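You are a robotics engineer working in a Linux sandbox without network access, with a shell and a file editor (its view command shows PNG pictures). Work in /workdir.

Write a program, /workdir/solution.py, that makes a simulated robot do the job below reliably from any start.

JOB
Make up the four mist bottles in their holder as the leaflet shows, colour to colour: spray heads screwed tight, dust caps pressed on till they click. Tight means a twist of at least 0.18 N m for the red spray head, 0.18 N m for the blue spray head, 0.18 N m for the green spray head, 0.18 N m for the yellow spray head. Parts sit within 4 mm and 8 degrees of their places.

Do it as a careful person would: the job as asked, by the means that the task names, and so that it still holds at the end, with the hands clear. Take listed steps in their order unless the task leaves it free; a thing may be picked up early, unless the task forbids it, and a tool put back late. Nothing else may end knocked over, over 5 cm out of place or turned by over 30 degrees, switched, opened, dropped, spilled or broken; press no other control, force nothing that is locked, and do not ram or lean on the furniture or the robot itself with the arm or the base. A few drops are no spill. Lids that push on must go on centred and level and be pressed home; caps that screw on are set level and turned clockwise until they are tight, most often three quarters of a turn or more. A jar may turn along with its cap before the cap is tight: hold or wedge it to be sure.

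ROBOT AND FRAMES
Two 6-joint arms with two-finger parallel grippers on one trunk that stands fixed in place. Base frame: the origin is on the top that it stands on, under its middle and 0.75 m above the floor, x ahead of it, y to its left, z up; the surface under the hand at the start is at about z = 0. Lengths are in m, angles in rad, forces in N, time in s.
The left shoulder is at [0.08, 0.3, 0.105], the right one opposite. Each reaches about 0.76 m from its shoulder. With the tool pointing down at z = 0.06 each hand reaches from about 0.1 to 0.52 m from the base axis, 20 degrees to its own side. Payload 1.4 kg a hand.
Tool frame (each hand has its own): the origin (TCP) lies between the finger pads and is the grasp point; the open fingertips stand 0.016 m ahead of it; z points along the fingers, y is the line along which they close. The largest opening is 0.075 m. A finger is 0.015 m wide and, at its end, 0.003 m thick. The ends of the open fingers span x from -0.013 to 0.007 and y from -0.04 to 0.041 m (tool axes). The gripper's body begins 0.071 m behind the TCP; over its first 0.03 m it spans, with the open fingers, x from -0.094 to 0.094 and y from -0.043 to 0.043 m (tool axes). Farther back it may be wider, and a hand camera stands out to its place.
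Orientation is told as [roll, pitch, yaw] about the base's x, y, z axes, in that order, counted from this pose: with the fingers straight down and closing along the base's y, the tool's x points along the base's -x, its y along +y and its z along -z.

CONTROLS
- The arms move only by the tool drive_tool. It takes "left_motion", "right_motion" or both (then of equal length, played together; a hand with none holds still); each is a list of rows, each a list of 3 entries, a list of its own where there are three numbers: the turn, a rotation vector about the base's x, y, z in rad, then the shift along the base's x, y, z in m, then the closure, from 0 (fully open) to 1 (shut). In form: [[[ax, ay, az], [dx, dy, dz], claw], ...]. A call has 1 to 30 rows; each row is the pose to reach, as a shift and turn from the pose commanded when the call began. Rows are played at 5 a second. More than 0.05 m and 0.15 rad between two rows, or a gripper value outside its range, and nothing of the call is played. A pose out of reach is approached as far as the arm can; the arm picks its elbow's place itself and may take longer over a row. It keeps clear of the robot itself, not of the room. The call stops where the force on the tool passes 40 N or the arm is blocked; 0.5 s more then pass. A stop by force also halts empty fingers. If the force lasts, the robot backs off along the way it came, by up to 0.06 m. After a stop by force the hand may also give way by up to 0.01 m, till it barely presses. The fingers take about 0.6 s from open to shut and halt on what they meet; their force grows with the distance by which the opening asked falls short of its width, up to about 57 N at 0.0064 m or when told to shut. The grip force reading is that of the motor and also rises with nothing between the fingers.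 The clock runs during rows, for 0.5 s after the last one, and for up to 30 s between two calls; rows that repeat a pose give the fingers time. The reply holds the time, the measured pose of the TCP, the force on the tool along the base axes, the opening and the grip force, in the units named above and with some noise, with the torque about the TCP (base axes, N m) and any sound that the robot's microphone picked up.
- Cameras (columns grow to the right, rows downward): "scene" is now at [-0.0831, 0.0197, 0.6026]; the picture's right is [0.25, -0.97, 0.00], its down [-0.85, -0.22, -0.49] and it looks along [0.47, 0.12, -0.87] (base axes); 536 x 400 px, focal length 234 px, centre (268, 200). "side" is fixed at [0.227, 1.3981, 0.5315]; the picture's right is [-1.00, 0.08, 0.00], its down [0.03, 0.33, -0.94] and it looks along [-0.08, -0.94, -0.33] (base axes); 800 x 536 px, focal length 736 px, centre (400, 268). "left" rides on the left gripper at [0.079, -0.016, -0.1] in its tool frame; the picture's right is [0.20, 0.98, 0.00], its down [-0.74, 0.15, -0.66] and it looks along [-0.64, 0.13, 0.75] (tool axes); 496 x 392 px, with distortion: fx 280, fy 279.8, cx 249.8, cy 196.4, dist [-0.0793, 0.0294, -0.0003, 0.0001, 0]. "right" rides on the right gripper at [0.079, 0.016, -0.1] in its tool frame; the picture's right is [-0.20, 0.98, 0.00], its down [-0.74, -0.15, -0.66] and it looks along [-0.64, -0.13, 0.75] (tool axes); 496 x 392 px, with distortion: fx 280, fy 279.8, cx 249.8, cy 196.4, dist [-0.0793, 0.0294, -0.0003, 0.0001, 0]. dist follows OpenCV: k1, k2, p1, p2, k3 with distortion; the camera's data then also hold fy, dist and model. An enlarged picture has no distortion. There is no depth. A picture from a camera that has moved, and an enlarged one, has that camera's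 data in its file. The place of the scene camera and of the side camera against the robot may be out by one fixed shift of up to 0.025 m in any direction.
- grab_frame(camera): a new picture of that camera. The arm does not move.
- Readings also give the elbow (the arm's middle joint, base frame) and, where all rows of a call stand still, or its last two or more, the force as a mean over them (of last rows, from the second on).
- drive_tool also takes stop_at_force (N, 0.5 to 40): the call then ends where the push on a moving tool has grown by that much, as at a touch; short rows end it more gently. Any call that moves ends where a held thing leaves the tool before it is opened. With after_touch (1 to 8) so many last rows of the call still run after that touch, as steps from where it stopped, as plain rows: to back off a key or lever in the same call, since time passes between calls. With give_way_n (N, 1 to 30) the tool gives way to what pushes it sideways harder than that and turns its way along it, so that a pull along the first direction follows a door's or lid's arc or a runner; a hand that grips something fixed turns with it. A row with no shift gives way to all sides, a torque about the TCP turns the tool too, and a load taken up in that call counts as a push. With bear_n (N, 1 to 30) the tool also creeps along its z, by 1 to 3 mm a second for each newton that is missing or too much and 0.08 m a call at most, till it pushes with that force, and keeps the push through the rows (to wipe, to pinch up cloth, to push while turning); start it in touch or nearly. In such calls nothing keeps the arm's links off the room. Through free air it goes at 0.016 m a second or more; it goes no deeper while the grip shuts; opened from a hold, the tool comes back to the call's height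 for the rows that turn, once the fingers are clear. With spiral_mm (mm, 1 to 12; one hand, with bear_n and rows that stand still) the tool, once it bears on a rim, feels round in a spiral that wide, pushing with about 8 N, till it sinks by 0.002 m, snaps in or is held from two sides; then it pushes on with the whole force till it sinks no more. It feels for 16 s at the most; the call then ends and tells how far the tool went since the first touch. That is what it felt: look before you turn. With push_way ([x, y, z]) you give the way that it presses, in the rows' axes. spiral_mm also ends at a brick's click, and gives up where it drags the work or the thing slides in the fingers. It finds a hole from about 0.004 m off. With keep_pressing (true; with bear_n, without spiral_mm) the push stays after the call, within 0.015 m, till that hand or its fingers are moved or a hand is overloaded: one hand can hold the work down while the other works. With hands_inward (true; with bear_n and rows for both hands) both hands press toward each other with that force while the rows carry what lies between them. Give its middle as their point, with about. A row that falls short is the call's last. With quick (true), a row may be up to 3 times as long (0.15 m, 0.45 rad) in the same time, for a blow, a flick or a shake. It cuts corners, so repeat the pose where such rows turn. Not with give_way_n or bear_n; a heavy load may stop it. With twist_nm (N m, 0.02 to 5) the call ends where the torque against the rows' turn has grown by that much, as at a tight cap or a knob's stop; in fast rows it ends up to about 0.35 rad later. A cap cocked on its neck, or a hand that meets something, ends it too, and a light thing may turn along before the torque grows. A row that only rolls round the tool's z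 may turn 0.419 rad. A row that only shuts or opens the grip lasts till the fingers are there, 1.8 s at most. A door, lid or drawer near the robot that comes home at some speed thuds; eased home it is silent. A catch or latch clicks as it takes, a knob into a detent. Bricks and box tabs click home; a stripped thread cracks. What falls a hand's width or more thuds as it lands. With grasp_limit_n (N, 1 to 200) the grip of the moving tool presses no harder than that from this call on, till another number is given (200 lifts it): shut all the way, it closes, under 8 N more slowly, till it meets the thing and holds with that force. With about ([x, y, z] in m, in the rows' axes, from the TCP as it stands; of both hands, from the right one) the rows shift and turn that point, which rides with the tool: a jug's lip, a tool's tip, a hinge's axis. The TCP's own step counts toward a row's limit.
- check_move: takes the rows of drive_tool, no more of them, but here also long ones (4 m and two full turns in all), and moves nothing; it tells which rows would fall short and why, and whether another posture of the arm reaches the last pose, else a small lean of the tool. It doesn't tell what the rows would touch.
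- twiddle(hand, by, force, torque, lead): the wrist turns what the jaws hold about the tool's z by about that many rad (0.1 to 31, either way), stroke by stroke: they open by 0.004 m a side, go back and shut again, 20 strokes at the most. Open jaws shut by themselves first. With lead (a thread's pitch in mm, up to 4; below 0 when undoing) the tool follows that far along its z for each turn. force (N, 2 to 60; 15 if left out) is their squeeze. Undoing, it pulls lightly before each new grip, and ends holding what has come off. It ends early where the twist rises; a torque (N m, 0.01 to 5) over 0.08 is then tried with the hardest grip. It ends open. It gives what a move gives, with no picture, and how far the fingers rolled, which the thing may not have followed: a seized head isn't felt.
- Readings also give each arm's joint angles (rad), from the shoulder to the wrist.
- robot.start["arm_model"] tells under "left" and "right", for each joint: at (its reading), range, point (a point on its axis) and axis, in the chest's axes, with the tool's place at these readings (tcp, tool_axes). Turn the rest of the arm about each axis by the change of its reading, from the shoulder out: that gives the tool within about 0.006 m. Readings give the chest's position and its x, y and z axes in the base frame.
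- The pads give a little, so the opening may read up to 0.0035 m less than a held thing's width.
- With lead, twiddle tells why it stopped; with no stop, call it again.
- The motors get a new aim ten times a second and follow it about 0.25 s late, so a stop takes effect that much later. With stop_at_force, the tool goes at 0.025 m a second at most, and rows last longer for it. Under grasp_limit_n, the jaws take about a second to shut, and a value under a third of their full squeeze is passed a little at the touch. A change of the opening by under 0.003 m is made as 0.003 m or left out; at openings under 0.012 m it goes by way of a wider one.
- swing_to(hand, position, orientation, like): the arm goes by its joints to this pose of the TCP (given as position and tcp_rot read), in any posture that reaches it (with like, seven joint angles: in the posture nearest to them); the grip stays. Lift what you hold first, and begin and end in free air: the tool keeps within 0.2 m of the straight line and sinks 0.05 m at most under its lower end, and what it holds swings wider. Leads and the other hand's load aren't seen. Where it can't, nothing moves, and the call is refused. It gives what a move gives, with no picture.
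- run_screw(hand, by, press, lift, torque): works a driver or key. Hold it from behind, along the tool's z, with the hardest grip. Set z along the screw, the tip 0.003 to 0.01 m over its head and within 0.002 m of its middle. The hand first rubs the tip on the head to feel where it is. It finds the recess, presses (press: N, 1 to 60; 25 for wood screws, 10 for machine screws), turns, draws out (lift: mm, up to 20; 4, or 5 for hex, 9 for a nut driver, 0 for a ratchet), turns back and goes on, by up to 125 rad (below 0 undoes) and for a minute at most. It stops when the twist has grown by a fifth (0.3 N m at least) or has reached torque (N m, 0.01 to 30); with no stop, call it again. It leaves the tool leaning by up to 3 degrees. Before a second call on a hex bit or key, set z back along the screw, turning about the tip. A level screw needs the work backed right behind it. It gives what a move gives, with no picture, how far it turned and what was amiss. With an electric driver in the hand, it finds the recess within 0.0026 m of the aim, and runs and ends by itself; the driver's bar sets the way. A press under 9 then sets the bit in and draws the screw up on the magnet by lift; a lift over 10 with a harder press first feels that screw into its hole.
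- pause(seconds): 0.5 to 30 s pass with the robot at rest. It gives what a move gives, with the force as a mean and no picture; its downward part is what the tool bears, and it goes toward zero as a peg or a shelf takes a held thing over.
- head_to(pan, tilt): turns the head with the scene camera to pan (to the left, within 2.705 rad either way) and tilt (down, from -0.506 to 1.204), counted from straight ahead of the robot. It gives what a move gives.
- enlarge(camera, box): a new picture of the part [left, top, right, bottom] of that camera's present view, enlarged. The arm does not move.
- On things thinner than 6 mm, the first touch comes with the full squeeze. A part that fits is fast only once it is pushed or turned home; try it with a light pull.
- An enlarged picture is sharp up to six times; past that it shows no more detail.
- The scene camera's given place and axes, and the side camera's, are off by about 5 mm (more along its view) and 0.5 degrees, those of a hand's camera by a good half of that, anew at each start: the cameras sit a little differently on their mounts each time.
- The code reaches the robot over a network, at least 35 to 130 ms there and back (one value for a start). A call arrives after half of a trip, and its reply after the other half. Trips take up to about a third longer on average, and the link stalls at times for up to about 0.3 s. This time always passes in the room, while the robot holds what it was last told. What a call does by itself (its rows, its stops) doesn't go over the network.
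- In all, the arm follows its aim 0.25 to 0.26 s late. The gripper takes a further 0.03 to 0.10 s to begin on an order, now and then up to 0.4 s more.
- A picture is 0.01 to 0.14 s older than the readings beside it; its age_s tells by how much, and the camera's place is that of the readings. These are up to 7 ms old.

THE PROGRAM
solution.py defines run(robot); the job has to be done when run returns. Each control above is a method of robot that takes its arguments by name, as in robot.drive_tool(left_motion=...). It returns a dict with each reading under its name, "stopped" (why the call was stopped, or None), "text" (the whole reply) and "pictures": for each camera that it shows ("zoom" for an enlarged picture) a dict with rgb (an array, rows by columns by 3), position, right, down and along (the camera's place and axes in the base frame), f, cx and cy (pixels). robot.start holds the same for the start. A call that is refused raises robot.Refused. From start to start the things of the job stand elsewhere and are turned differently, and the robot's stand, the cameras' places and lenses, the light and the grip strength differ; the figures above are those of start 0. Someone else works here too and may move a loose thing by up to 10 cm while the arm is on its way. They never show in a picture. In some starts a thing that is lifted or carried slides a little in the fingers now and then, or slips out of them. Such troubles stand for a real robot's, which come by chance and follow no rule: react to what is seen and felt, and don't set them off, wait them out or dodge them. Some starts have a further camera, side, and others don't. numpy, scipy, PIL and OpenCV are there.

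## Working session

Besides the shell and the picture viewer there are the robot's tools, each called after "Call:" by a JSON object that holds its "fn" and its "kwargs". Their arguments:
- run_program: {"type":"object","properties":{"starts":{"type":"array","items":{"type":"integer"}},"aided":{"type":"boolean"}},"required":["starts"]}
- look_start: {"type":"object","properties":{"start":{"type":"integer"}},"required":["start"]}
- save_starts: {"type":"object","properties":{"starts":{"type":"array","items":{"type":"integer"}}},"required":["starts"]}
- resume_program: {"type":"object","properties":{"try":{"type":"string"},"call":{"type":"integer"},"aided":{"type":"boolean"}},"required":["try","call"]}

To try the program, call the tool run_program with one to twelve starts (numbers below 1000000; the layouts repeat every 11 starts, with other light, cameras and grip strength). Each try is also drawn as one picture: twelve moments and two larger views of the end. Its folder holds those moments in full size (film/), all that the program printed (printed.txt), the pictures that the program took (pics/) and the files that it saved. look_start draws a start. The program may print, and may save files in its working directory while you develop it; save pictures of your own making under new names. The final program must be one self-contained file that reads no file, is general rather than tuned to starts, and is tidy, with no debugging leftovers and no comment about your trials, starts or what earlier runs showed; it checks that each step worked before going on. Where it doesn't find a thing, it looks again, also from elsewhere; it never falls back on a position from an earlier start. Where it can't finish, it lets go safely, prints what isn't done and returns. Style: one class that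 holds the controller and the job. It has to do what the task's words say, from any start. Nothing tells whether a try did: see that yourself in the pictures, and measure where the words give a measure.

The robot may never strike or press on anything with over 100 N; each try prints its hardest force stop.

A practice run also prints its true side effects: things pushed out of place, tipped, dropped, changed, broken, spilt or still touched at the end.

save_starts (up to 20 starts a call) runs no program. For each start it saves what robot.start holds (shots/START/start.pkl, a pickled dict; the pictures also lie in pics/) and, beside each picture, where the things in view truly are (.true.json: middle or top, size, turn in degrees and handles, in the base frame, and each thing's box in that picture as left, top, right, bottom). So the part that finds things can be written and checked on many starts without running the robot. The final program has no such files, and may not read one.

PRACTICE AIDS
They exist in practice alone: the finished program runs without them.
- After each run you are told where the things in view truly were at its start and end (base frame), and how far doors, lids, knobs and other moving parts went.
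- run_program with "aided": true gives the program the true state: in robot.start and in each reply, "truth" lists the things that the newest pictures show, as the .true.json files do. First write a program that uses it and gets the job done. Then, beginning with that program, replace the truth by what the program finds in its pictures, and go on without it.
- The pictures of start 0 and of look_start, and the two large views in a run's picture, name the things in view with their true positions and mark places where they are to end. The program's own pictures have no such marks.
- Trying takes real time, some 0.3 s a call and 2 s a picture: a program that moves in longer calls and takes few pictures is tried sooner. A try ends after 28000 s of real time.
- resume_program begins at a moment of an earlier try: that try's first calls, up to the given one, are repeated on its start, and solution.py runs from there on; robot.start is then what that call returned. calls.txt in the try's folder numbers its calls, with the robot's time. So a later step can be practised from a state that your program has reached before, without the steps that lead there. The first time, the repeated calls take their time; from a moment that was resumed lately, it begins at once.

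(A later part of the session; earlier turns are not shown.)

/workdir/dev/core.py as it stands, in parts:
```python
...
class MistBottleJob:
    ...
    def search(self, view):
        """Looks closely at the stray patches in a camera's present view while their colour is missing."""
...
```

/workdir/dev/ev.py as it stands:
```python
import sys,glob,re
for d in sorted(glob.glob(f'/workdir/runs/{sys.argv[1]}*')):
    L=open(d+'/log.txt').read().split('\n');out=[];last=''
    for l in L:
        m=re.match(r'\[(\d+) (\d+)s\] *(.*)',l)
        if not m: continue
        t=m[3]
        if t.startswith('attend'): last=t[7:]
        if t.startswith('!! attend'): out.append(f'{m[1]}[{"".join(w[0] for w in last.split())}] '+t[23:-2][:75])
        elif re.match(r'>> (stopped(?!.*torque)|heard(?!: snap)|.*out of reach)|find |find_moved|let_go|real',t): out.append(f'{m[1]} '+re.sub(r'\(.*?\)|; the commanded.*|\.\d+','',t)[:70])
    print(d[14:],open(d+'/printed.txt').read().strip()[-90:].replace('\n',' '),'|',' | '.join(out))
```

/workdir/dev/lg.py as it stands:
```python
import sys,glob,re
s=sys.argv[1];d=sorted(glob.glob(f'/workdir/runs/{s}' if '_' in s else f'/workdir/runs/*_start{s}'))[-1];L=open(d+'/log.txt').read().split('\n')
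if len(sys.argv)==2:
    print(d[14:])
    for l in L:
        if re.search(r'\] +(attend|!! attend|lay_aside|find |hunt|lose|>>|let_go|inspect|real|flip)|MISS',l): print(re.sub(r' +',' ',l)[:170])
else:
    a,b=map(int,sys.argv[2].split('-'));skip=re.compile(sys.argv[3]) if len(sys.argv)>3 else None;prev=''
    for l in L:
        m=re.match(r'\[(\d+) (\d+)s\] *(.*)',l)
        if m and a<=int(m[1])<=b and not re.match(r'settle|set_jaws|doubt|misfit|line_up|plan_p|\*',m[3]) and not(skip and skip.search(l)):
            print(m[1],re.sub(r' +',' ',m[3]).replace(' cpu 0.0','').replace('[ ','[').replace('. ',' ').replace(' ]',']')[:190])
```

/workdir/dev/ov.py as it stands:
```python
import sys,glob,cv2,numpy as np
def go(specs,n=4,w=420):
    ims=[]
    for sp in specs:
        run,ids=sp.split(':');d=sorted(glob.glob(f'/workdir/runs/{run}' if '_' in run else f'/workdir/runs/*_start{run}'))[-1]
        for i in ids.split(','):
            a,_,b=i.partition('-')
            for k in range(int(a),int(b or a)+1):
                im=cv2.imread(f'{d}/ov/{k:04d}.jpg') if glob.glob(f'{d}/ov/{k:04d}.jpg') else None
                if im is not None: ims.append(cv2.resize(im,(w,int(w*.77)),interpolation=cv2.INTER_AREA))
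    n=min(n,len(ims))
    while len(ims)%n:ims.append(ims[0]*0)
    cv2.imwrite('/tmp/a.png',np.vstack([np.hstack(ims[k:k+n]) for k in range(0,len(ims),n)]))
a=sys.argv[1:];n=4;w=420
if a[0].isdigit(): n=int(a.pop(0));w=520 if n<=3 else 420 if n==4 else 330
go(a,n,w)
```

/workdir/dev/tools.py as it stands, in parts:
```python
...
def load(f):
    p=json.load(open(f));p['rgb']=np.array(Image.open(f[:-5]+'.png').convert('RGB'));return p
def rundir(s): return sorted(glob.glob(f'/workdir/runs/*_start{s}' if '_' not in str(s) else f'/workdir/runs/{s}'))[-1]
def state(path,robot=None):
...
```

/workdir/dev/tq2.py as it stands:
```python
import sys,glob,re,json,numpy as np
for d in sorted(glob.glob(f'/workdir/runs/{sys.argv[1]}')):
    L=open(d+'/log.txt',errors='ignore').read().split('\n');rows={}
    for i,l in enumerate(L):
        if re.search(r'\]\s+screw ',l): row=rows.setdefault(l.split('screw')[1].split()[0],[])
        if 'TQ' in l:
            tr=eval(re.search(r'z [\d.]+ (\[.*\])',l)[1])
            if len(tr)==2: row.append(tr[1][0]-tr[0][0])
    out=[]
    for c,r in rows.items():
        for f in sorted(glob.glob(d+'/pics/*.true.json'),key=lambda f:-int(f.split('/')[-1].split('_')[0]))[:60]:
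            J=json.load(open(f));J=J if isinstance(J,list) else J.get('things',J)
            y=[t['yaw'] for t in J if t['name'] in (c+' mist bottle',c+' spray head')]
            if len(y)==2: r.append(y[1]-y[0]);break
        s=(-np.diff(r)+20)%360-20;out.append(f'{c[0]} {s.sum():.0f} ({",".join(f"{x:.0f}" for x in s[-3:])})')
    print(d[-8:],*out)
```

```bash
cd /workdir/dev; python ev.py 044 | cut -c1-900; python tq2.py '044_*'
```

```text
044_start74 All four bottles are made up. | 1528 let_go left | 1528 let_go right | 1528 real 2842 cpu 127
044_start75 All four bottles are made up. | 1012[ysh] 'the yellow spray head is not where it should be | 1014 find yellow spray head | 1030[ysh] 'the yellow spray head is not where it should be | 1032 find yellow spray head | 1232 >> left hand out of reach, approached as far as the arm can: row 1  | 1362 >> left hand out of reach, approached as far as the arm can: row 2  | 1363 >> left hand out of reach, approached as far as the arm can: row 1  | 1363[ydc] 'the left hand is blocked | 1441 let_go left | 1441 let_go right | 1441 real 2660 cpu 109
044_start76 All four bottles are made up. | 812 >> stopped in row 14 : the arm was blocked  | 830 >> stopped in row 14 : the arm was blocked  | 842 >> stopped in row 14 : the arm was blocked  | 852 >> stopped in row 14 : the arm was blocked | 870 >> stopped in row 14 : the arm was blocked  | 893 >> stopped in row 14 : the arm was blocked | 906 >> stopped in row 14 : the arm was blocked | 929 >> stopped in row 14 : the arm was blocked | 939 >> stopped in row 14 : the arm was blocked  | 952 >> stopped in row 14 : the arm was blocked | 975 >> stopped in row 14 : the arm was blocked | 993 >> stopped in row 14 : the arm was blocked | 1006 >> stopped in row 14 : the arm was blocked | 1024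 >> stopped in row 14 : the arm was blocked  | 1046 >> stopped in row 14 : the arm was blocked  | 1059 >> stopped in row 14 : the arm was blocked  | 1082 >> stopped in row 14 : the arm was blocked  | 1100 >> s
044_start77 All four bottles are made up. | 1060 >> stopped in row 3 : the force on the tool passed its limit at 40 N  | 1086 >> stopped in row 6 : the force on the tool passed its limit at 40 N  | 1532 let_go left | 1532 let_go right | 1532 real 2769 cpu 117
044_start78 ellow bottle, yellow spray head of the yellow bottle, yellow dust cap of the yellow bottle | 218[ymb] 'the yellow mist bottle is not where it should be | 219 find yellow mist bottle | 312[ymb] 'the yellow mist bottle was not found | 313 find yellow mist bottle | 414[ymb] 'the yellow mist bottle was not found | 824 >> left hand out of reach, approached as far as the arm can: row 6  | 854 >> left hand out of reach, approached as far as the arm can: row 6  | 879 >> left hand out of reach, approached as far as the arm can: row 6  | 879 >> stopped in row 7 : the arm was blocked | 903 >> left hand out of reach, approached as far as the arm can: row 7  | 923 >> left hand out of reach, approached as far as the arm can: row 7  | 938 >> left hand out of reach, approached as far as the arm can: row 7  | 951 >> left hand out of reach, approached as far as the arm can: row 7  | 1622[rmb] 
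044_start79 All four bottles are made up. | 1451 let_go left | 1451 let_go right | 1451 real 2909 cpu 124
044_start80 All four bottles are made up. | 1382[ydc] 'the yellow dust cap is not where it should be | 1384 find yellow dust cap | 1444 let_go left | 1444 let_go right | 1444 real 2713 cpu 121
044_start81 All four bottles are made up. | 572 >> stopped in row 10 : the force on the tool passed its limit at 40 N  | 585 >> stopped in row 6 : the force on the tool passed its limit at 40 N  | 594 >> stopped in row 6 : the force on the tool passed its limit at 40 N  | 604 >> stopped in row 6 : the force on the tool passed its limit at 40 N  | 614 >> stopped in row 6 : the force on the tool passed its limit at 40 N  | 621 >> stopped in row 6 : the force on the tool passed its limit at 40 N  | 630 >> stopped in row 6 : the force on the tool passed its limit at 40 N  | 639 >> stopped in row 6 : the force on the tool passed its limit at 40 N  | 652 >> stopped in row 6 : the force on the tool passed its limit at 40 N  | 659 >> stopped in row 5 : the force on the tool passed its limit at 40 N  | 668 >> stopped in row 6 : the force on the tool passed its limit at 40 N  | 678 >> stopped in r
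044_start82 All four bottles are made up. | 1341 let_go left | 1341 let_go right | 1341 real 2572 cpu 97
044_start83 All four bottles are made up. | 1430[bdc] 'the blue dust cap is not where it should be | 1539 find blue dust cap | 1604 let_go left | 1604 let_go right | 1604 real 2948 cpu 121
044_start84 All four bottles are made up. | 1429 let_go left | 1429 let_go right | 1429 real 2798 cpu 114
_start74 r 1151 (127,120,27) b 1152 (126,118,26) g 1156 (114,111,16) y 1151 (107,79,9)
_start75 r 1155 (137,71,1) b 1154 (126,118,29) g 1152 (117,97,14) y 1139 (80,1,-1)
_start76 r 1153 (0,0,1) b 1152 (86,77,32) g 1153 (104,27,62) y 1152 (105,82,5)
_start77 r 1152 (117,107,-1) b 1153 (108,82,7) g 1152 (3,3,0) y 1153 (106,81,3)
_start78 r 1153 (18,18,3) b 1153 (106,78,13) g 1151 (126,122,31)
_start79 r 1154 (116,51,64) b 1138 (105,78,0) g 1153 (96,83,14) y 1153 (116,105,0)
_start80 r 1154 (106,78,12) b 1153 (116,84,24) g 1153 (105,81,7) y 1147 (115,101,0)
_start81 r 1154 (69,0,-1) b 1153 (107,80,10) g 1146 (127,117,25) y 1156 (115,97,19)
_start82 r 1152 (126,123,25) b 1152 (137,135,70) g 1154 (127,113,39) y 1153 (126,89,61)
_start83 r 1154 (118,107,8) b 1146 (56,61,0) g 1153 (106,78,7) y 1154 (116,102,0)
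_start84 r 1154 (125,108,38) b 1152 (106,78,16) g 1147 (105,80,3) y 1153 (116,104,5)
```

```bash
cd /workdir/dev; python lg.py 76 795-835 | cut -c1-190 | head -60; grep -h "TQ\|screw\|plan_strokes\|!! attend" -A0 ../runs/044_start76/log.txt | sed -n 1,75p | awk 'NR%4==1 || /screw|attend/' | cut -c1-150
```

```text
796 left [-0.1 -0.4 -2.9] [0.1 0 -0.1] F [-0.6, -1.8, 0.5]
797 gap 0.0287 21.7
800 TQ [0.03, -0.02, -0.01] F [-0.6, -2.3, 1.1] z 120.9 [(-114.0, 0, 0.073), (-176.0, 0, 0.148)]
801 gap 0.0455 0.1
802 -> None 1.047 cpu 0.2
802 stroke right red spray head [-8.1 0 13.3]  .
805 left [0.2 0.2 -0.3] [-0.3 -0.1 -0] F [0.1, 1.3, 0.5]
806 see#806 right f390 0.2s rhe:0.87/0 rbo:0.96/0 bbo:0.92/0 ~tu:0.04/0 tu:0.76/0 | rhe E[3.5 0.1 0.6] 0d rbo E[4 -0.9 0.8] 1d 
810 left [0.3 0.3 3] [0.2 -0.3 -0.3] F [0.8, 2.5, 1.3]
811 gap 0.0294 57.8
812 >> stopped in row 14 (right hand): the arm was blocked (hand on something outside); the commanded pose is now the measured one
812 TQ [-0.06, -0.01, 0.0] F [0.1, -0.8, 1.0] z 120.4 [(-117.0, 0, 0.073), (124.0, 0, 0.148)]
813 gap 0.0462 0.0
814 -> stopped in row 14 (right hand): the arm was blocked (hand on 0 cpu 0.2
814 stroke right red spray head [-8.1 0 13.3]  True
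818 left [-0.8 1.8 0.7] [0.4 -0 0.2] F [-0.5, -0.7, -0.7]
819 see#819 right f396 0.1s rhe:0.87/2 rbo:0.96/0 bbo:0.94/3 ~tu:0.05/0 tu:0.79/1 | rhe E[3.7 0.9 0.8] 1d rbo E[4.3 -0.4 0.8] 1d 
823 left [1.2 0.4 -0.1] [-0.1 0.2 -0.2] F [0.1, -1.9, -1.0]
824 see#824 right f381 0.2s rhe:0.87/9 rbo:0.96/1 bbo:0.89/1 ~tu:0.03/0 tu:0.86/0 | rhe E[2.9 0.9 0.7] 1d rbo E[3.5 -0.3 0.8] 1d 
828 left [0.6 -0.7 1] [-0.1 -0.2 0.1] F [0.2, 0.6, 0.3]
829 gap 0.029 57.9
830 >> stopped in row 14 (right hand): the arm was blocked (hand on something outside); the commanded pose is now the measured one
830 TQ [0.01, 0.01, -0.03] F [-1.2, -0.1, 2.7] z 120.4 [(-117.0, 0, 0.073), (124.0, 0, 0.148)]
831 gap 0.0462 0.0
832 -> stopped in row 14 (right hand): the arm was blocked (hand on 0 cpu 0.4
832 stroke right red spray head [-8.1 0 13.3]  True
[504 629s]   screw red spray head
--
--
--
--
--
--
--
--
--
--
--
--
--
--
--
--
--
--
```

```bash
cd /workdir/dev; export PYTHONPATH=$PYTHONPATH:/workdir/dev:/workdir; cat > ev.py <<'EOF'
import sys,glob,re,itertools
for d in sorted(glob.glob(f'/workdir/runs/{sys.argv[1]}*')):
    try: L=open(d+'/log.txt',errors='ignore').read().split('\n')
    except: continue
    ev=[]
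    for l in L:
        m=re.match(r'\[(\d+) \d+s\]\s+(.*)',l)
        if not m: continue
        n,t=m.groups();t=re.sub(r'(red|blue|green|yellow) (?:mist |spray |dust )?(\w\w)\w+',lambda x:x[1][0]+x[2],t)
        if t.startswith('!! attend'): ev.append((n,re.sub(r'.*?Error\(.|.*Refused\(.|.\)$| ?the | where it should be|stopped in row \d+','',t)[:60]))
        elif t.startswith('>>') and 'heard' not in t and 'twist' not in t and 'torque' not in t: ev.append((n,'REACH' if 'reach' in t else 'F40' if '40 N' in t else 'BLK' if 'blocked' in t else re.sub(r'>> stopped in row \d+ \(\w+ hand\): ','',t)[:50]))
        elif t.startswith('>> heard') and not re.search('snap|click',t): ev.append((n,t[3:40]))
        elif t.startswith(('find ','find_moved')): ev.append((n,t))
        elif 'Traceback' in t: ev.append((n,'TRACEBACK'))
    out=[]
    for k,g in itertools.groupby(ev,lambda e:e[1]):
        g=list(g);out.append(f'{g[0][0]} {k}'+(f' x{len(g)}' if len(g)>1 else ''))
    try: p=open(d+'/printed.txt').read().strip().split('\n')[-1][:60]
    except: p=''
    print(d.split('/')[-1],'OK' if p.startswith('All') else p,'|',' | '.join(out)[:700])
EOF
python ev.py 044 | grep -v "OK | $"; grep -h "TQ\|\] *screw\|-> [a-z]* lean\|!! attend" ../runs/044_start76/log.txt | sed -n 1,64p | awk 'NR%4==1 || /screw|attend|lean/' | cut -c1-150; python - <<'EOF'
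import pickle,numpy as np
np.set_printoptions(precision=3,suppress=True,linewidth=200)
for s,n in ((76,812),(81,585)):
    f=open(f'/workdir/runs/044_start{s}/drive.pkl','rb')
    while True:
        try: k,kw,a,b=pickle.load(f)
        except EOFError: break
        if k==n:
            h='left' if 'left_motion' in kw else 'right';r=kw[h+'_motion'];print(s,h,len(r),np.array(r[-1][1]),{x:y for x,y in kw.items() if 'motion' not in x})
            for x in a,b: print('  ',x[h+'_position'],x[h+'_joint angles'],x[h+'_force'],x['stopped'])
EOF
```

```text
044_start75 OK | 1012 yhe is not | 1014 find yhe | 1030 yhe is not | 1032 find yhe | 1232 REACH x3 | 1363 left hand is blocked
044_start76 OK | 812 BLK x20 | 1128 rhe does not get tight | 1843 REACH x14
044_start77 OK | 1060 F40 x2
044_start78 Not done: red spray head of the red bottle, yellow mist bott | 218 ybo is not | 219 find ybo | 312 ybo was not found | 313 find ybo | 414 ybo was not found | 824 REACH x3 | 879 BLK | 903 REACH x4 | 1622 left arm finds no clear way | 1706 rhe cannot be brought to its place x6 | 1713 REACH | 1713 the force on the tool changed by as much as was as
044_start80 OK | 1382 yca is not | 1384 find yca
044_start81 OK | 572 F40 x17 | 732 rhe does not get tight
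044_start83 OK | 1430 bca is not | 1539 find bca
[504 629s]   screw red spray head
[504 629s]      -> right lean 50 arc 60 cpu 0.1
[549 690s]       TQ [-0.04, -0.06, 0.04] F [0.7, 1.0, 0.3] z 128.4 [(-53.0, 0, 0.073), (65.0, 0, 0.156)]
[617 777s]       TQ [0.02, -0.02, 0.03] F [0.2, -2.0, -0.2] z 126.7 [(-74.0, 0, 0.073), (-176.0, 0, 0.154)]
[690 867s]       TQ [0.01, 0.02, 0.02] F [-0.6, -4.8, 0.4] z 124.8 [(-87.0, 0, 0.073), (-56.0, 0, 0.152)]
[736 935s]       TQ [0.02, -0.01, 0.01] F [0.0, -0.5, -1.2] z 122.8 [(-99.0, 0, 0.073), (64.0, 0, 0.15)]
[800 1018s]       TQ [0.03, -0.02, -0.01] F [-0.6, -2.3, 1.1] z 120.9 [(-114.0, 0, 0.073), (-176.0, 0, 0.148)]
[852 1079s]       TQ [0.02, -0.04, 0.0] F [0.4, -1.1, 0.9] z 120.3 [(-116.0, 0, 0.073), (125.0, 0, 0.148)]
[929 1162s]       TQ [0.04, 0.02, 0.03] F [-0.4, -1.6, 0.9] z 120.4 [(-115.0, 0, 0.073), (126.0, 0, 0.148)]
[993 1232s]       TQ [0.0, -0.05, 0.06] F [-0.4, 0.4, 0.3] z 120.5 [(-116.0, 0, 0.073), (125.0, 0, 0.148)]
[1059 1305s]       TQ [0.0, 0.01, 0.0] F [0.6, 0.0, 2.2] z 120.4 [(-115.0, 0, 0.073), (126.0, 0, 0.148)]
[1126 1380s]       TQ [0.1, -0.03, 0.04] F [-0.5, -2.7, 0.1] z 120.5 [(-113.0, 0, 0.073), (129.0, 0, 0.148)]
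[1128 1382s]   !! attend RuntimeError('the red spray head does not get tight')
[1166 1431s]   screw blue spray head
[1166 1431s]      -> left lean 25 arc 90 cpu 0.3
[1182 1457s]       TQ [-0.06, 0.0, 0.06] F [-1.2, -0.6, -1.8] z 129.3 [(-26.0, 0, 0.073), (115.0, 0, 0.156)]
[1231 1532s]       TQ [-0.01, -0.01, 0.02] F [-1.4, -0.9, -3.1] z 126.9 [(-38.0, 0, 0.073), (116.0, 0, 0.154)]
[1271 1596s]       TQ [0.01, -0.01, -0.01] F [-0.3, -1.2, -0.8] z 124.5 [(-47.0, 0, 0.073), (117.0, 0, 0.151)]
[1311 1663s]       TQ [0.04, -0.03, 0.07] F [-0.1, -1.0, 0.0] z 121.8 [(-59.0, 0, 0.073), (119.0, 0, 0.148)]
[1418 1805s]   screw green spray head
[1418 1805s]      -> left lean 25 arc 110 cpu 0.4
76 right 14 [-0.021 -0.101 -0.15 ] {}
   [0.1979, 0.2552, 0.1394] [1.199, 0.777, 0.0, 0.862, 0.806, 0.997, -0.475] [1.7, 0.7, 0.4] None
   [0.1978, 0.2572, 0.1373] [1.199, 0.771, 0.0, 0.883, 0.78, 0.993, -0.476] [0.1, -0.8, 1.0] stopped in row 14 (right hand): the arm was blocked (hand on something outside); the commanded pose is now the measured one
81 left 6 [-0.034  0.015 -0.037] {}
   [0.2729, 0.1741, 0.1405] [0.597, -0.133, 0.0, 1.871, 1.246, 1.864, 0.878] [0.5, -0.1, 1.4] None
   [0.2738, 0.1735, 0.14] [0.6, -0.126, 0.0, 1.868, 1.246, 1.868, 0.876] [-0.4, 0.9, 0.5] stopped in row 6 (left hand): the force on the tool passed its limit at 40 N (the readings are from after the stop); the commanded pose is now the measured one
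```

```bash
cd /workdir/dev; export PYTHONPATH=$PYTHONPATH:/workdir/dev:/workdir; awk '/^\[18[0-9][0-9] /' ../runs/044_start76/log.txt | grep "TQ\|\] *screw\|-> [a-z]* lean\|!! \|>>" | cut -c1-230 | head -24; cat > pu.py <<'EOF'
import pickle,numpy as np,glob,sys
from core import *
R=[]
for d in sorted(glob.glob('/workdir/runs/044_*')+glob.glob('/workdir/runs/032_*')):
    f=open(d+'/drive.pkl','rb');L=[]
    while True:
        try: L.append(pickle.load(f))
        except EOFError: break
    for (k0,kw0,_,_),(k,kw,a,b),nx in zip(L,L[1:],L[2:]):
        if kw0.get('grasp_limit_n')==200:
            h='left' if 'left_motion' in kw else 'right';r=kw[h+'_motion'];n=nx[3] if 'twist_nm' in nx[1] else {}
            R.append((np.linalg.norm(r[-1][1]),np.linalg.norm(r[-1][0]),np.linalg.norm(b[h+'_force']),b[h+'_force'][2],d[-2:],k,'B' if 'blocked' in (b['stopped'] or '') else 'F' if b['stopped'] else 'f' if '40 N' in (n.get('stopped') or '') else 'T' if 'torque' in (n.get('stopped') or '') else '-'))
R.sort()
import itertools
for lo,hi in zip([0,.02,.03,.04,.05,.06,.08,.1,.12,.15],[.02,.03,.04,.05,.06,.08,.1,.12,.15,1]):
    S=[r for r in R if lo<=r[0]<hi]
    if S: print(lo,len(S),'turn',round(np.mean([r[1] for r in S]),2),{c:sum(r[6]==c for r in S) for c in 'BFfT-'},'Fz',np.percentile([r[3] for r in S if r[6] not in 'BF'] or [0],[0,25,50,75,100]).round(0))
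EOF
python pu.py
```

```text
[1802 2402s]       TQ [0.02, 0.02, -0.01] F [-0.7, 0.5, 0.4] z 122.0 [(64.0, 0, 0.073), (133.0, 0, 0.148)]
[1813 2416s]       >> stopped in row 5 (left hand): the torque grew by the amount asked; the commanded pose is now the measured one
[1813 2416s]       TQ [-0.07, -0.03, -0.03] F [-0.8, 0.9, 1.5] z 121.7 [(58.0, 0, 0.073), (45.0, 0, 0.147)]
[1828 2432s]       >> stopped in row 4 (left hand): the torque grew by the amount asked; the commanded pose is now the measured one
[1828 2432s]       TQ [-0.05, -0.06, 0.0] F [-0.6, 0.2, 1.2] z 121.9 [(51.0, 0, 0.073), (33.0, 0, 0.147)]
[1831 2436s]   screw red spray head
[1831 2436s]      -> left lean 25 arc 30 cpu 0.2
[1843 2451s]       >> left hand out of reach, approached as far as the arm can: row 4 (row 4: the arm would meet the robot's body; short by 0.001 m and 0.07 rad)
[1844 2453s]       TQ [-0.01, 0.02, 0.02] F [-0.5, -0.2, -0.7] z 120.5 [(-115.0, 0, 0.073), (128.0, 0, 0.148)]
[1855 2465s]       >> left hand out of reach, approached as far as the arm can: row 4 (row 4: the arm would meet the robot's body; short by 0.0 m and 0.07 rad)
[1856 2466s]       TQ [-0.03, -0.02, 0.03] F [0.2, -1.1, 0.6] z 120.5 [(-116.0, 0, 0.073), (118.0, 0, 0.147)]
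[1870 2482s]       >> left hand out of reach, approached as far as the arm can: row 4 (row 4: the arm would meet the robot's body; short by 0.0 m and 0.07 rad)
[1871 2484s]       TQ [-0.01, 0.0, 0.01] F [-0.4, -0.1, 0.2] z 120.4 [(-116.0, 0, 0.073), (109.0, 0, 0.147)]
[1883 2497s]       >> left hand out of reach, approached as far as the arm can: row 4 (row 4: the arm would meet the robot's body; short by 0.0 m and 0.07 rad)
[1884 2498s]       TQ [0.07, -0.03, 0.03] F [0.1, -0.1, 0.5] z 120.4 [(-119.0, 0, 0.073), (102.0, 0, 0.147)]
[1892 2507s]       >> left hand out of reach, approached as far as the arm can: row 4 (row 4: the arm would meet the robot's body; short by 0.0 m and 0.087 rad)
[1893 2509s]       TQ [-0.01, -0.04, 0.05] F [-0.4, -0.2, -2.3] z 120.5 [(-121.0, 0, 0.073), (94.0, 0, 0.147)]
0.04 43 turn 0.19 {'B': 0, 'F': 0, 'f': 0, 'T': 35, '-': 8} Fz [16. 20. 20. 21. 23.]
0.05 87 turn 0.24 {'B': 0, 'F': 17, 'f': 1, 'T': 63, '-': 6} Fz [17. 20. 21. 22. 26.]
0.06 58 turn 0.28 {'B': 0, 'F': 1, 'f': 1, 'T': 37, '-': 19} Fz [18. 21. 22. 23. 24.]
0.08 11 turn 0.34 {'B': 0, 'F': 0, 'f': 0, 'T': 10, '-': 1} Fz [19. 19. 21. 22. 22.]
0.12 12 turn 0.47 {'B': 0, 'F': 0, 'f': 0, 'T': 4, '-': 8} Fz [20. 22. 23. 24. 26.]
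0.15 20 turn 0.63 {'B': 20, 'F': 0, 'f': 0, 'T': 0, '-': 0} Fz [0. 0. 0. 0. 0.]
```

```bash
cd /workdir/dev; export PYTHONPATH=$PYTHONPATH:/workdir/dev:/workdir; grep "\] *screw\|-> [a-z]* lean" ../runs/044_start81/log.txt ../runs/044_start77/log.txt | cut -c19-100; cat > pu2.py <<'EOF'
import pickle,numpy as np,sys
np.set_printoptions(precision=3,suppress=True,linewidth=200)
for sp in sys.argv[1:]:
    s,r=sp.split(':');lo,hi=map(int,r.split('-'))
    f=open(f'/workdir/runs/{s}/drive.pkl','rb')
    while True:
        try: k,kw,a,b=pickle.load(f)
        except EOFError: break
        if lo<=k<=hi:
            h='left' if 'left_motion' in kw else 'right';r=kw[h+'_motion'];q=np.array(b[h+'_joint angles'])[[0,1,3,4,5,6]]
            print(k,h[0],len(r),(np.array(r[-1][1])*1e3).round(),np.array(r[-1][0]).round(2),[y for x,y in kw.items() if 'motion' not in x],(np.array(b[h+'_position'])*1e3).round(1),q.round(2),b[h+'_force'],b[h+'_wrist_torque'],(b['stopped'] or '')[11:50].replace('(left hand): the','').replace('(right hand): the',''))
EOF
python pu2.py 044_start81:568-586 044_start77:1056-1061
```

```text
1/log.txt:[440 568s]   screw red spray head
1/log.txt:[440 568s]      -> left lean 20 arc 100 cpu 0.2
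1/log.txt:[889 1145s]   screw blue spray head
1/log.txt:[889 1145s]      -> left lean 20 arc 110 cpu 0.3
1/log.txt:[1103 1473s]   screw green spray head
1/log.txt:[1103 1473s]      -> right lean 30 arc 130 cpu 0.3
1/log.txt:[1342 1832s]   screw yellow spray head
1/log.txt:[1342 1832s]      -> right lean 15 arc 120 cpu 0.4
1/log.txt:[1494 2082s]   screw red spray head
1/log.txt:[1494 2082s]      -> left lean 20 arc 120 cpu 0.3
7/log.txt:[499 627s]   screw red spray head
7/log.txt:[499 627s]      -> left lean 25 arc 120 cpu 0.2
7/log.txt:[697 932s]   screw blue spray head
7/log.txt:[697 932s]      -> left lean 20 arc 110 cpu 0.2
7/log.txt:[916 1259s]   screw green spray head
7/log.txt:[916 1259s]      -> left lean 20 arc 110 cpu 0.3
7/log.txt:[1141 1590s]   screw yellow spray head
7/log.txt:[1141 1590s]      -> left lean 25 arc 110 cpu 0.3
569 l 2 [-0.  2.  0.] [ 0.  0. -0.] [] [273.6 172.5 140.3] [ 0.6  -0.12  1.86  1.25  1.86  0.88] [0.1, -0.7, 0.0] [-0.03, 0.01, 0.04] 
570 l 1 [0. 0. 0.] [0 0 0] [200] [273.5 172.4 140.4] [ 0.6  -0.12  1.86  1.25  1.86  0.88] [0.0, -0.2, 0.0] [0.0, -0.03, 0.01] 
571 l 6 [-33.  15. -37.] [ 0.1   0.21 -0.  ] [] [271.  174.1 135.8] [ 0.6  -0.12  1.87  1.25  1.86  0.88] [1.4, -0.5, 23.3] [0.0, -0.18, 0.08] 
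572 l 27 [ 5. 11. -1.] [-0.35  0.24 -1.5 ] [0.25] [274.4 173.9 139.1] [ 0.58 -0.18  1.92  1.13  1.74  0.41] [-0.4, 0.5, -0.4] [0.02, -0.03, 0.03] row 10  force on the to
573 l 1 [0. 0. 0.] [0 0 0] [20] [274.6 173.8 137.8] [ 0.58 -0.17  1.92  1.14  1.74  0.41] [-0.2, 0.2, 0.1] [-0.03, -0.01, -0.01] 
574 l 6 [-1. -2.  3.] [ 0.02 -0.02  0.45] [] [270.9 174.1 137.3] [ 0.59 -0.12  1.87  1.25  1.84  0.87] [0.1, 1.4, -0.7] [-0.05, 0.0, 0.03] 
575 l 2 [ 3. -3.  5.] [-0.   -0.04  0.01] [] [273.  170.9 140.6] [ 0.61 -0.12  1.86  1.25  1.86  0.89] [0.4, 1.0, -0.3] [0.04, 0.04, -0.01] 
576 l 2 [-1.  2. -2.] [ 0.    0.01 -0.  ] [] [272.  172.4 139.3] [ 0.6  -0.12  1.87  1.25  1.86  0.89] [0.1, -0.9, 0.5] [0.02, 0.04, -0.02] 
577 l 2 [ 3. -1.  2.] [-0.   -0.01 -0.01] [] [272.7 172.9 140.1] [ 0.6  -0.12  1.87  1.25  1.86  0.88] [0.0, 0.3, -0.3] [0.04, -0.01, 0.04] 
578 l 2 [ 1. -1. -0.] [ 0. -0.  0.] [] [273.6 172.2 141.2] [ 0.6  -0.12  1.86  1.25  1.87  0.88] [-0.1, 1.2, -0.8] [-0.01, 0.01, 0.02] 
580 l 2 [-4.  1. -1.] [-0.    0.01  0.  ] [] [272.7 172.7 141.1] [ 0.6  -0.13  1.87  1.25  1.86  0.88] [-0.2, -0.2, -0.1] [0.0, -0.02, 0.01] 
581 l 2 [-1.  0. -2.] [ 0.02  0.01 -0.  ] [] [270.7 172.2 138.4] [ 0.61 -0.13  1.87  1.25  1.87  0.89] [-1.3, 1.7, -1.1] [-0.05, 0.04, -0.03] 
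582 l 2 [ 2. -1.  5.] [-0.02 -0.01  0.  ] [] [272.5 170.5 141.9] [ 0.61 -0.12  1.86  1.25  1.86  0.89] [-1.1, 0.2, -2.1] [-0.02, -0.05, 0.03] 
583 l 2 [-0.  2. -2.] [ 0.01 -0.    0.  ] [] [273.1 173.2 140.7] [ 0.6  -0.13  1.87  1.25  1.86  0.88] [0.3, -0.9, 0.1] [0.0, -0.01, 0.01] 
584 l 1 [0. 0. 0.] [0 0 0] [200] [272.9 174.1 140.5] [ 0.6  -0.13  1.87  1.25  1.86  0.88] [0.5, -0.1, 1.4] [-0.01, 0.04, -0.01] 
585 l 6 [-34.  15. -37.] [ 0.11  0.22 -0.  ] [] [273.8 173.5 140. ] [ 0.6  -0.13  1.87  1.25  1.87  0.88] [-0.4, 0.9, 0.5] [-0.04, 0.0, -0.02] row 6  force on the too
586 l 1 [0. 0. 0.] [0 0 0] [20] [271.8 173.7 136.8] [ 0.6  -0.12  1.87  1.25  1.86  0.88] [-0.8, 0.1, 0.3] [-0.02, -0.05, -0.01] 
1056 l 2 [-1. -1.  1.] [-0.   -0.01 -0.01] [] [325.8 105.3 141.8] [0.68 0.16 1.57 1.25 1.88 1.04] [1.1, -1.2, 0.6] [-0.03, -0.01, -0.04] 
1057 l 2 [-1.  1. -1.] [0.   0.01 0.  ] [] [325.  106.  141.6] [0.68 0.16 1.57 1.26 1.88 1.04] [-0.9, 0.3, -0.9] [-0.02, -0.01, 0.02] 
1058 l 1 [0. 0. 0.] [0 0 0] [200] [325.1 106.2 141.6] [0.68 0.16 1.57 1.26 1.88 1.04] [0.4, -0.2, 0.8] [0.05, 0.02, -0.05] 
1059 l 6 [-32.  17. -50.] [ 0.13  0.21 -0.  ] [] [322.  106.7 135.2] [0.68 0.17 1.58 1.27 1.88 1.05] [0.0, -0.1, 21.9] [-0.01, -0.19, -0.1] 
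1060 l 27 [-1. 16.  0.] [-0.32  0.27 -1.5 ] [0.25] [326.3 105.5 140.7] [0.68 0.15 1.58 1.24 1.88 0.99] [0.3, -0.6, 1.5] [-0.01, -0.01, 0.0] row 3  force on the too
1061 l 1 [0. 0. 0.] [0 0 0] [20] [324.  106.9 138.1] [0.68 0.16 1.59 1.24 1.88 0.99] [0.0, 0.2, -0.3] [-0.01, -0.02, 0.01] 
```

```bash
cd /workdir/dev; python lg.py 78 196-224 | cut -c1-200; python ov.py 4 78:203-222
```

```text
199 left [0.4 -1.2 -0.3] [0.3 0.1 -0.4] F [-2.6, -2.0, -2.6]
200 see#200 right f728 0.1s ho:0.92/4 gbo:0.57/10 ybo:0.70/3 | ybo E[-0.3 -0.4 -0.1] 0d ho E[0.2 -1 -0.4] 0d 
200 -> 0.0005881
200 -> 0.0005881
204 left [-1.2 -1.4 -0.5] [0.1 0 -0.1] F [-0.9, -1.6, -1.2]
205 -> 0.001876 0.01344 0.02533
207 left [-2 -0.6 -10.1] [-0.5 1.4 -0.2] F [-5.0, -0.7, 14.0]
208 see#208 right f262 0.2s ~yhe:0.85/5 ~ho:0.35/0 ~gbo:0.32/3 ybo:0.81/9 | ybo E[-0.6 -2.1 -2.3] 1d 
208 -> 0.002083 0.01309 0.01684
208 release right bottle holder [114 0 5.] [0.0, 0.0, 0.0, 0.02, 0.02, 0.0]
209 gap 0.0745 0.1
211 left [-1.6 1.1 1.1] [0.2 0 0] F [0.5, 0.7, -0.2]
212 see#212 right f396 0.2s ~yhe:0.86/0 ho:0.96/0 ~gbo:0.32/1 ~ybo:0.25/10 ~ybo+:0.45/8 ~ybo++:0.35/7 | ybo E[10.8 -1.1 -2.3] 17d MISS
212 turn_head -0.4785 0.8129
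215 see#215 scene f1325 0.2s ~ho:0.97/0 bbo:0.97/1 ~gbo:0.31/4 ~ybo:0.39/12 ~ybo+:0.35/3 ~ybo++:0.27/11 | ybo E[11.7 -1 -2.4] 17d MISS
215 take_view left [0.39, -0.15, 0.07]
215 route left [-0.66, 0.1, 2.43, -0.58, 0.55, -1.36] 2 legs cpu 0.4
218 see#218 left f579 0.2s ho:0.93/1 ~gbo:0.25/4 ~ybo:0.18/2 ~ybo+:0.32/7 ~ybo++:0.28/2 | ybo E[11.5 -0.8 -2.5] 17d MISS
218 lose yellow mist bottle
218 !! release RuntimeError('the yellow mist bottle is not where it should be')
218 !! put_down RuntimeError('the yellow mist bottle is not where it should be')
218 !! deliver RuntimeError('the yellow mist bottle is not where it should be')
218 !! attend RuntimeError('the yellow mist bottle is not where it should be')
218 recover
219 attend yellow mist bottle
219 find yellow mist bottle
219 route left [0.0, -0.9, 2.0, -0.2, 0.0, 0.0] 2 legs cpu 0.3
221 route right [0.0, -0.9, 2.0, -0.2, 0.0, 0.0] 1 legs
223 see#223 scene f783 0.2s rhe:0.97/0 ghe:0.95/0 gca:0.93/0 ho:1.00/2 rbo:0.96/1 bbo:0.96/1 ~gbo:0.36/10 ~ybo:0.34/9 ra:1.00/0 tu:0.98/2 tu:0.84/7 | ho E[-0.3 -1 -0.3] 0d 
224 see#224 scene f1226 0.2s rhe:0.96/0 yhe:0.96/0 rca:0.94/1 ra:0.99/0 tu:0.89/2 tu:0.89/0 tu:0.91/1 tu:0.82/2 | ra 
```

View /tmp/a.png

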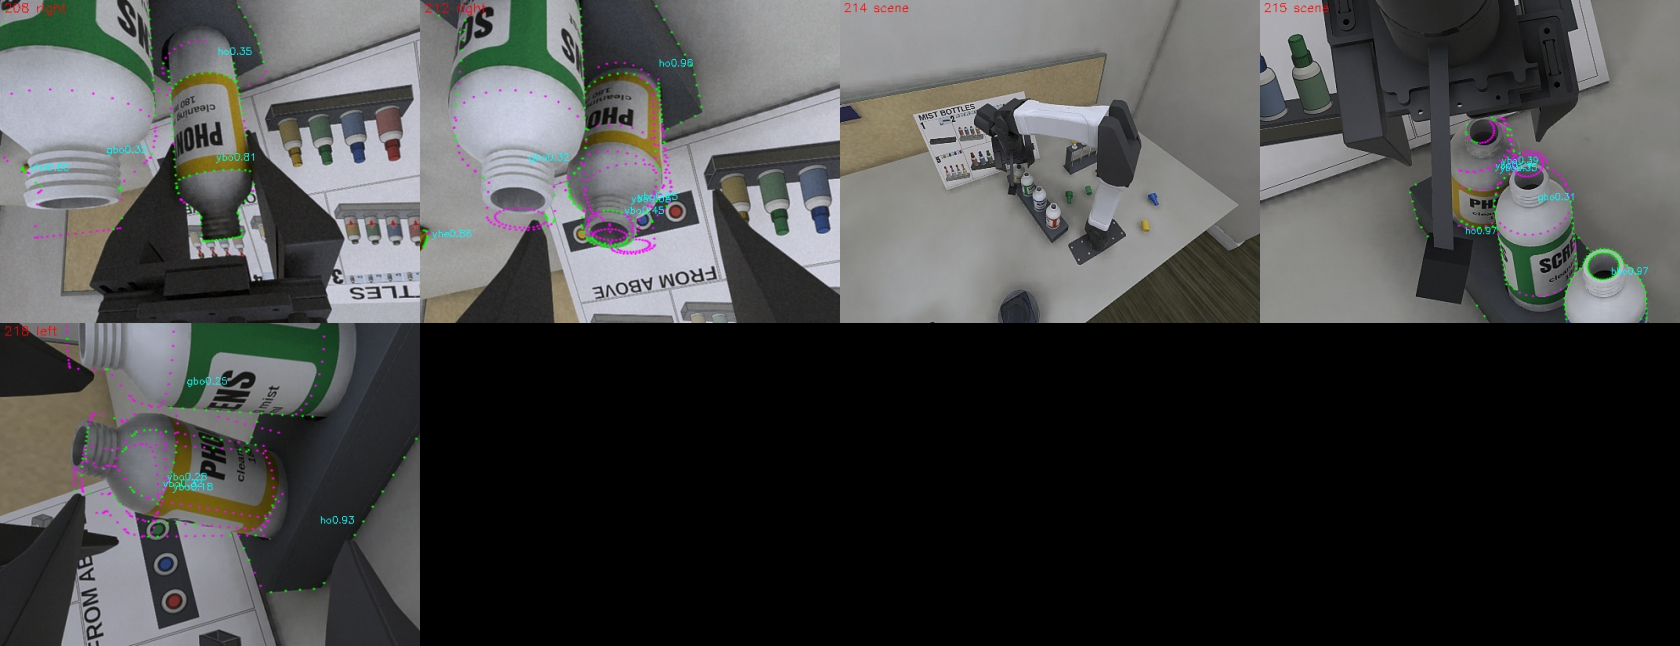

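```bash
cd /workdir/dev; export PYTHONPATH=$PYTHONPATH:/workdir/dev:/workdir; grep -o "see#[0-9]* [a-z]*\|~\?gbo+*:[0-9./]*\|gbo E\[[^]]*\] [0-9]*d" ../runs/044_start78/log.txt | tr '\n' ' ' | sed 's/see#/\n/g' | grep gbo | awk '$1>150 && $1<520' | tr '\n' ';' | cut -c1-2500; echo; ls ../runs/044_start78/pics | sed -n 100,103p; python - <<'EOF'
from tools import *
d=rundir('044_start78')
job=state(d+'/ck/miss212.pkl')
g=job.bottles[2];print(g.local[:3,3],g.local[:3,2])
ids=[int(l.split()[0]) for l in open(d+'/calls.txt') if 'enlarge' in l];fs=sorted(glob.glob(d+'/pics/*_zoom.true.json'),key=lambda f:int(f.split('/')[-1].split('_')[0]))
print(len(ids),len(fs))
for i,f in zip(ids,fs):
    if 160<i<230:
        J=json.load(open(f));J=J if isinstance(J,list) else J['things']
        print(i+1,[(t['name'][:3],t['centre'],t['tilt']) for t in J if t['name'] in('green mist bottle','yellow mist bottle','bottle holder')])
EOF
```

```text
153 right gbo:0.76/2 gbo E[-0.7 -0.1 -0.3] 0d ;158 right gbo:0.83/3 gbo E[-1.4  0.2  0.4] 1d ;160 right gbo:0.81/0 gbo E[-0.4 -0.6 -0.2] 1d ;165 right gbo:0.71/2 gbo E[-0.7 -0.4  0.1] 1d ;171 right gbo:0.47/2 gbo+:0.82/6 gbo E[-1.1  0.3  0.5] 18d ;174 right gbo:0.63/13 gbo E[-1.4 -0.6  1. ] 9d ;195 right ~gbo:0.33/5 ;200 right gbo:0.57/10 ;208 right ~gbo:0.32/3 ;212 right ~gbo:0.32/1 ;215 scene ~gbo:0.31/4 ;218 left ~gbo:0.25/4 ;223 scene ~gbo:0.36/10 ;225 scene ~gbo:0.33/4 ;226 scene ~gbo:0.36/2 ;228 scene ~gbo:0.29/2 ;259 right ~gbo:0.30/10 ;267 right ~gbo:0.31/9 ;284 left ~gbo:0.39/5 ;297 left ~gbo:0.34/1 ;302 right ~gbo:0.97/63 ;316 scene ~gbo:0.28/2 ;318 scene ~gbo:0.25/1 ;319 scene ~gbo:0.33/2 ;321 scene ~gbo:0.28/1 ;359 right ~gbo:0.28/8 ;382 left ~gbo:0.37/8 ;386 right ~gbo:0.31/2 ;405 right ~gbo:0.97/63 ;483 scene ~gbo:0.45/4 ;494 left ~gbo:0.37/6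 ;513 right ~gbo:0.92/25 ;518 right ~gbo:0.93/38 ;519 scene ~gbo:0.27/6 ;

087_zoom.png
089_zoom.json
089_zoom.png
090_zoom.json
[0.038 0.001 0.009] [ 0.028 -0.026  0.999]
387 0
```

```bash
cd /workdir/dev; python lg.py 78 159-176 | cut -c1-200; python ov.py 4 78:160-174,195; for s in 74 75 76 77 78 79 80 81 82 83 84; do grep -B3 "release [a-z]* bottle holder" ../runs/044_start$s/log.txt | grep "> " | awk '{printf "%.1f/%.0f/%.0f ", $4*1000,$5*1000,$6*57}'; echo -n "| "; done
```

```text
160 see#160 right f262 0.3s yhe:0.83/0 ho:0.92/2 bbo:0.94/1 gbo:0.81/0 ra:0.99/1 tu:0.61/1 tu:0.77/0 tu:0.93/1 | gbo E[-0.4 -0.6 -0.2] 1d ho E[-0.6 -0.4 -0.5] 0d 
164 left [0 -0.7 -0.3] [-0 0.1 0.1] F [0.7, 0.0, 0.9]
165 see#165 right f714 0.1s ho:0.87/3 bbo:0.87/1 gbo:0.71/2 | gbo E[-0.7 -0.4 0.1] 1d ho E[-0.6 -0.3 -0.5] 0d 
165 -> 0.0004699
165 -> 0.0004699
167 left [0.2 0.3 0.2] [0.1 0.1 0.1] F [-0.8, -1.1, -0.9]
168 -> 0.007684 0.005465 0.04109
170 left [-4.5 -1.5 -1.3] [-0.5 1.1 0.2] F [3.2, -0.3, 0.2]
171 see#171 right f262 0.2s ~ho:0.67/22 bbo:0.81/13 gbo:0.47/2 tu:0.99/1 tu:0.92/2 gbo+:0.82/6 | gbo E[-1.1 0.3 0.5] 18d 
171 -> 0.003516 0.003931 0.1869
171 release right bottle holder [38 0 5.] [0.0, 0.0, 0.0, 0.02, 0.02, 0.0]
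172 gap 0.0749 0.0
173 left [2.7 -0.3 0.9] [0.2 -1.3 -0.2] F [-0.9, -2.1, -1.1]
174 see#174 right f410 0.2s yhe:0.92/2 ho:0.86/2 bbo:0.91/1 gbo:0.63/13 ra:0.98/0 | gbo E[-1.4 -0.6 1] 9d 
174 -> 0.001917 0.003344 0.03473
174 attend yellow mist bottle
174 -> 0.3465 -0.00513 0.006239
174 pick_up yellow mist bottle
174 -> right ? [-1.4 -4.8 90.6] cpu 0.9
174 gap 0.0749 0.1
174 route right [1.22, 0.45, 1.19, 0.99, 0.03, 0.07] 2 legs cpu 0.1
1.2/1/0 0.4/2/0 1.1/1/0 0.5/1/0 | 0.2/1/0 0.4/1/1 0.8/0/1 0.8/1/0 | 0.1/1/0 0.2/0/1 1.2/0/1 1.9/1/2 | 0.6/1/1 3.8/-1/0 0.6/-0/0 0.9/0/1 | 0.5/0/0 1.4/1/0 3.5/4/11 2.1/13/1 0.5/0/1 | 0.9/0/0 1.1/1/0 0.8/1/0 1.2/-1/1 | 0.4/1/1 0.1/0/1 0.8/1/1 0.5/-0/0 | 0.5/1/0 0.4/0/0 0.9/1/0 0.6/1/0 | 0.6/1/0 0.4/2/0 0.4/0/0 1.4/1/0 | 1.6/1/0 0.7/1/1 1.3/1/0 0.2/0/0 | 1.0/3/1 1.0/0/0 1.0/-0/1 0.6/-0/0 | 
```

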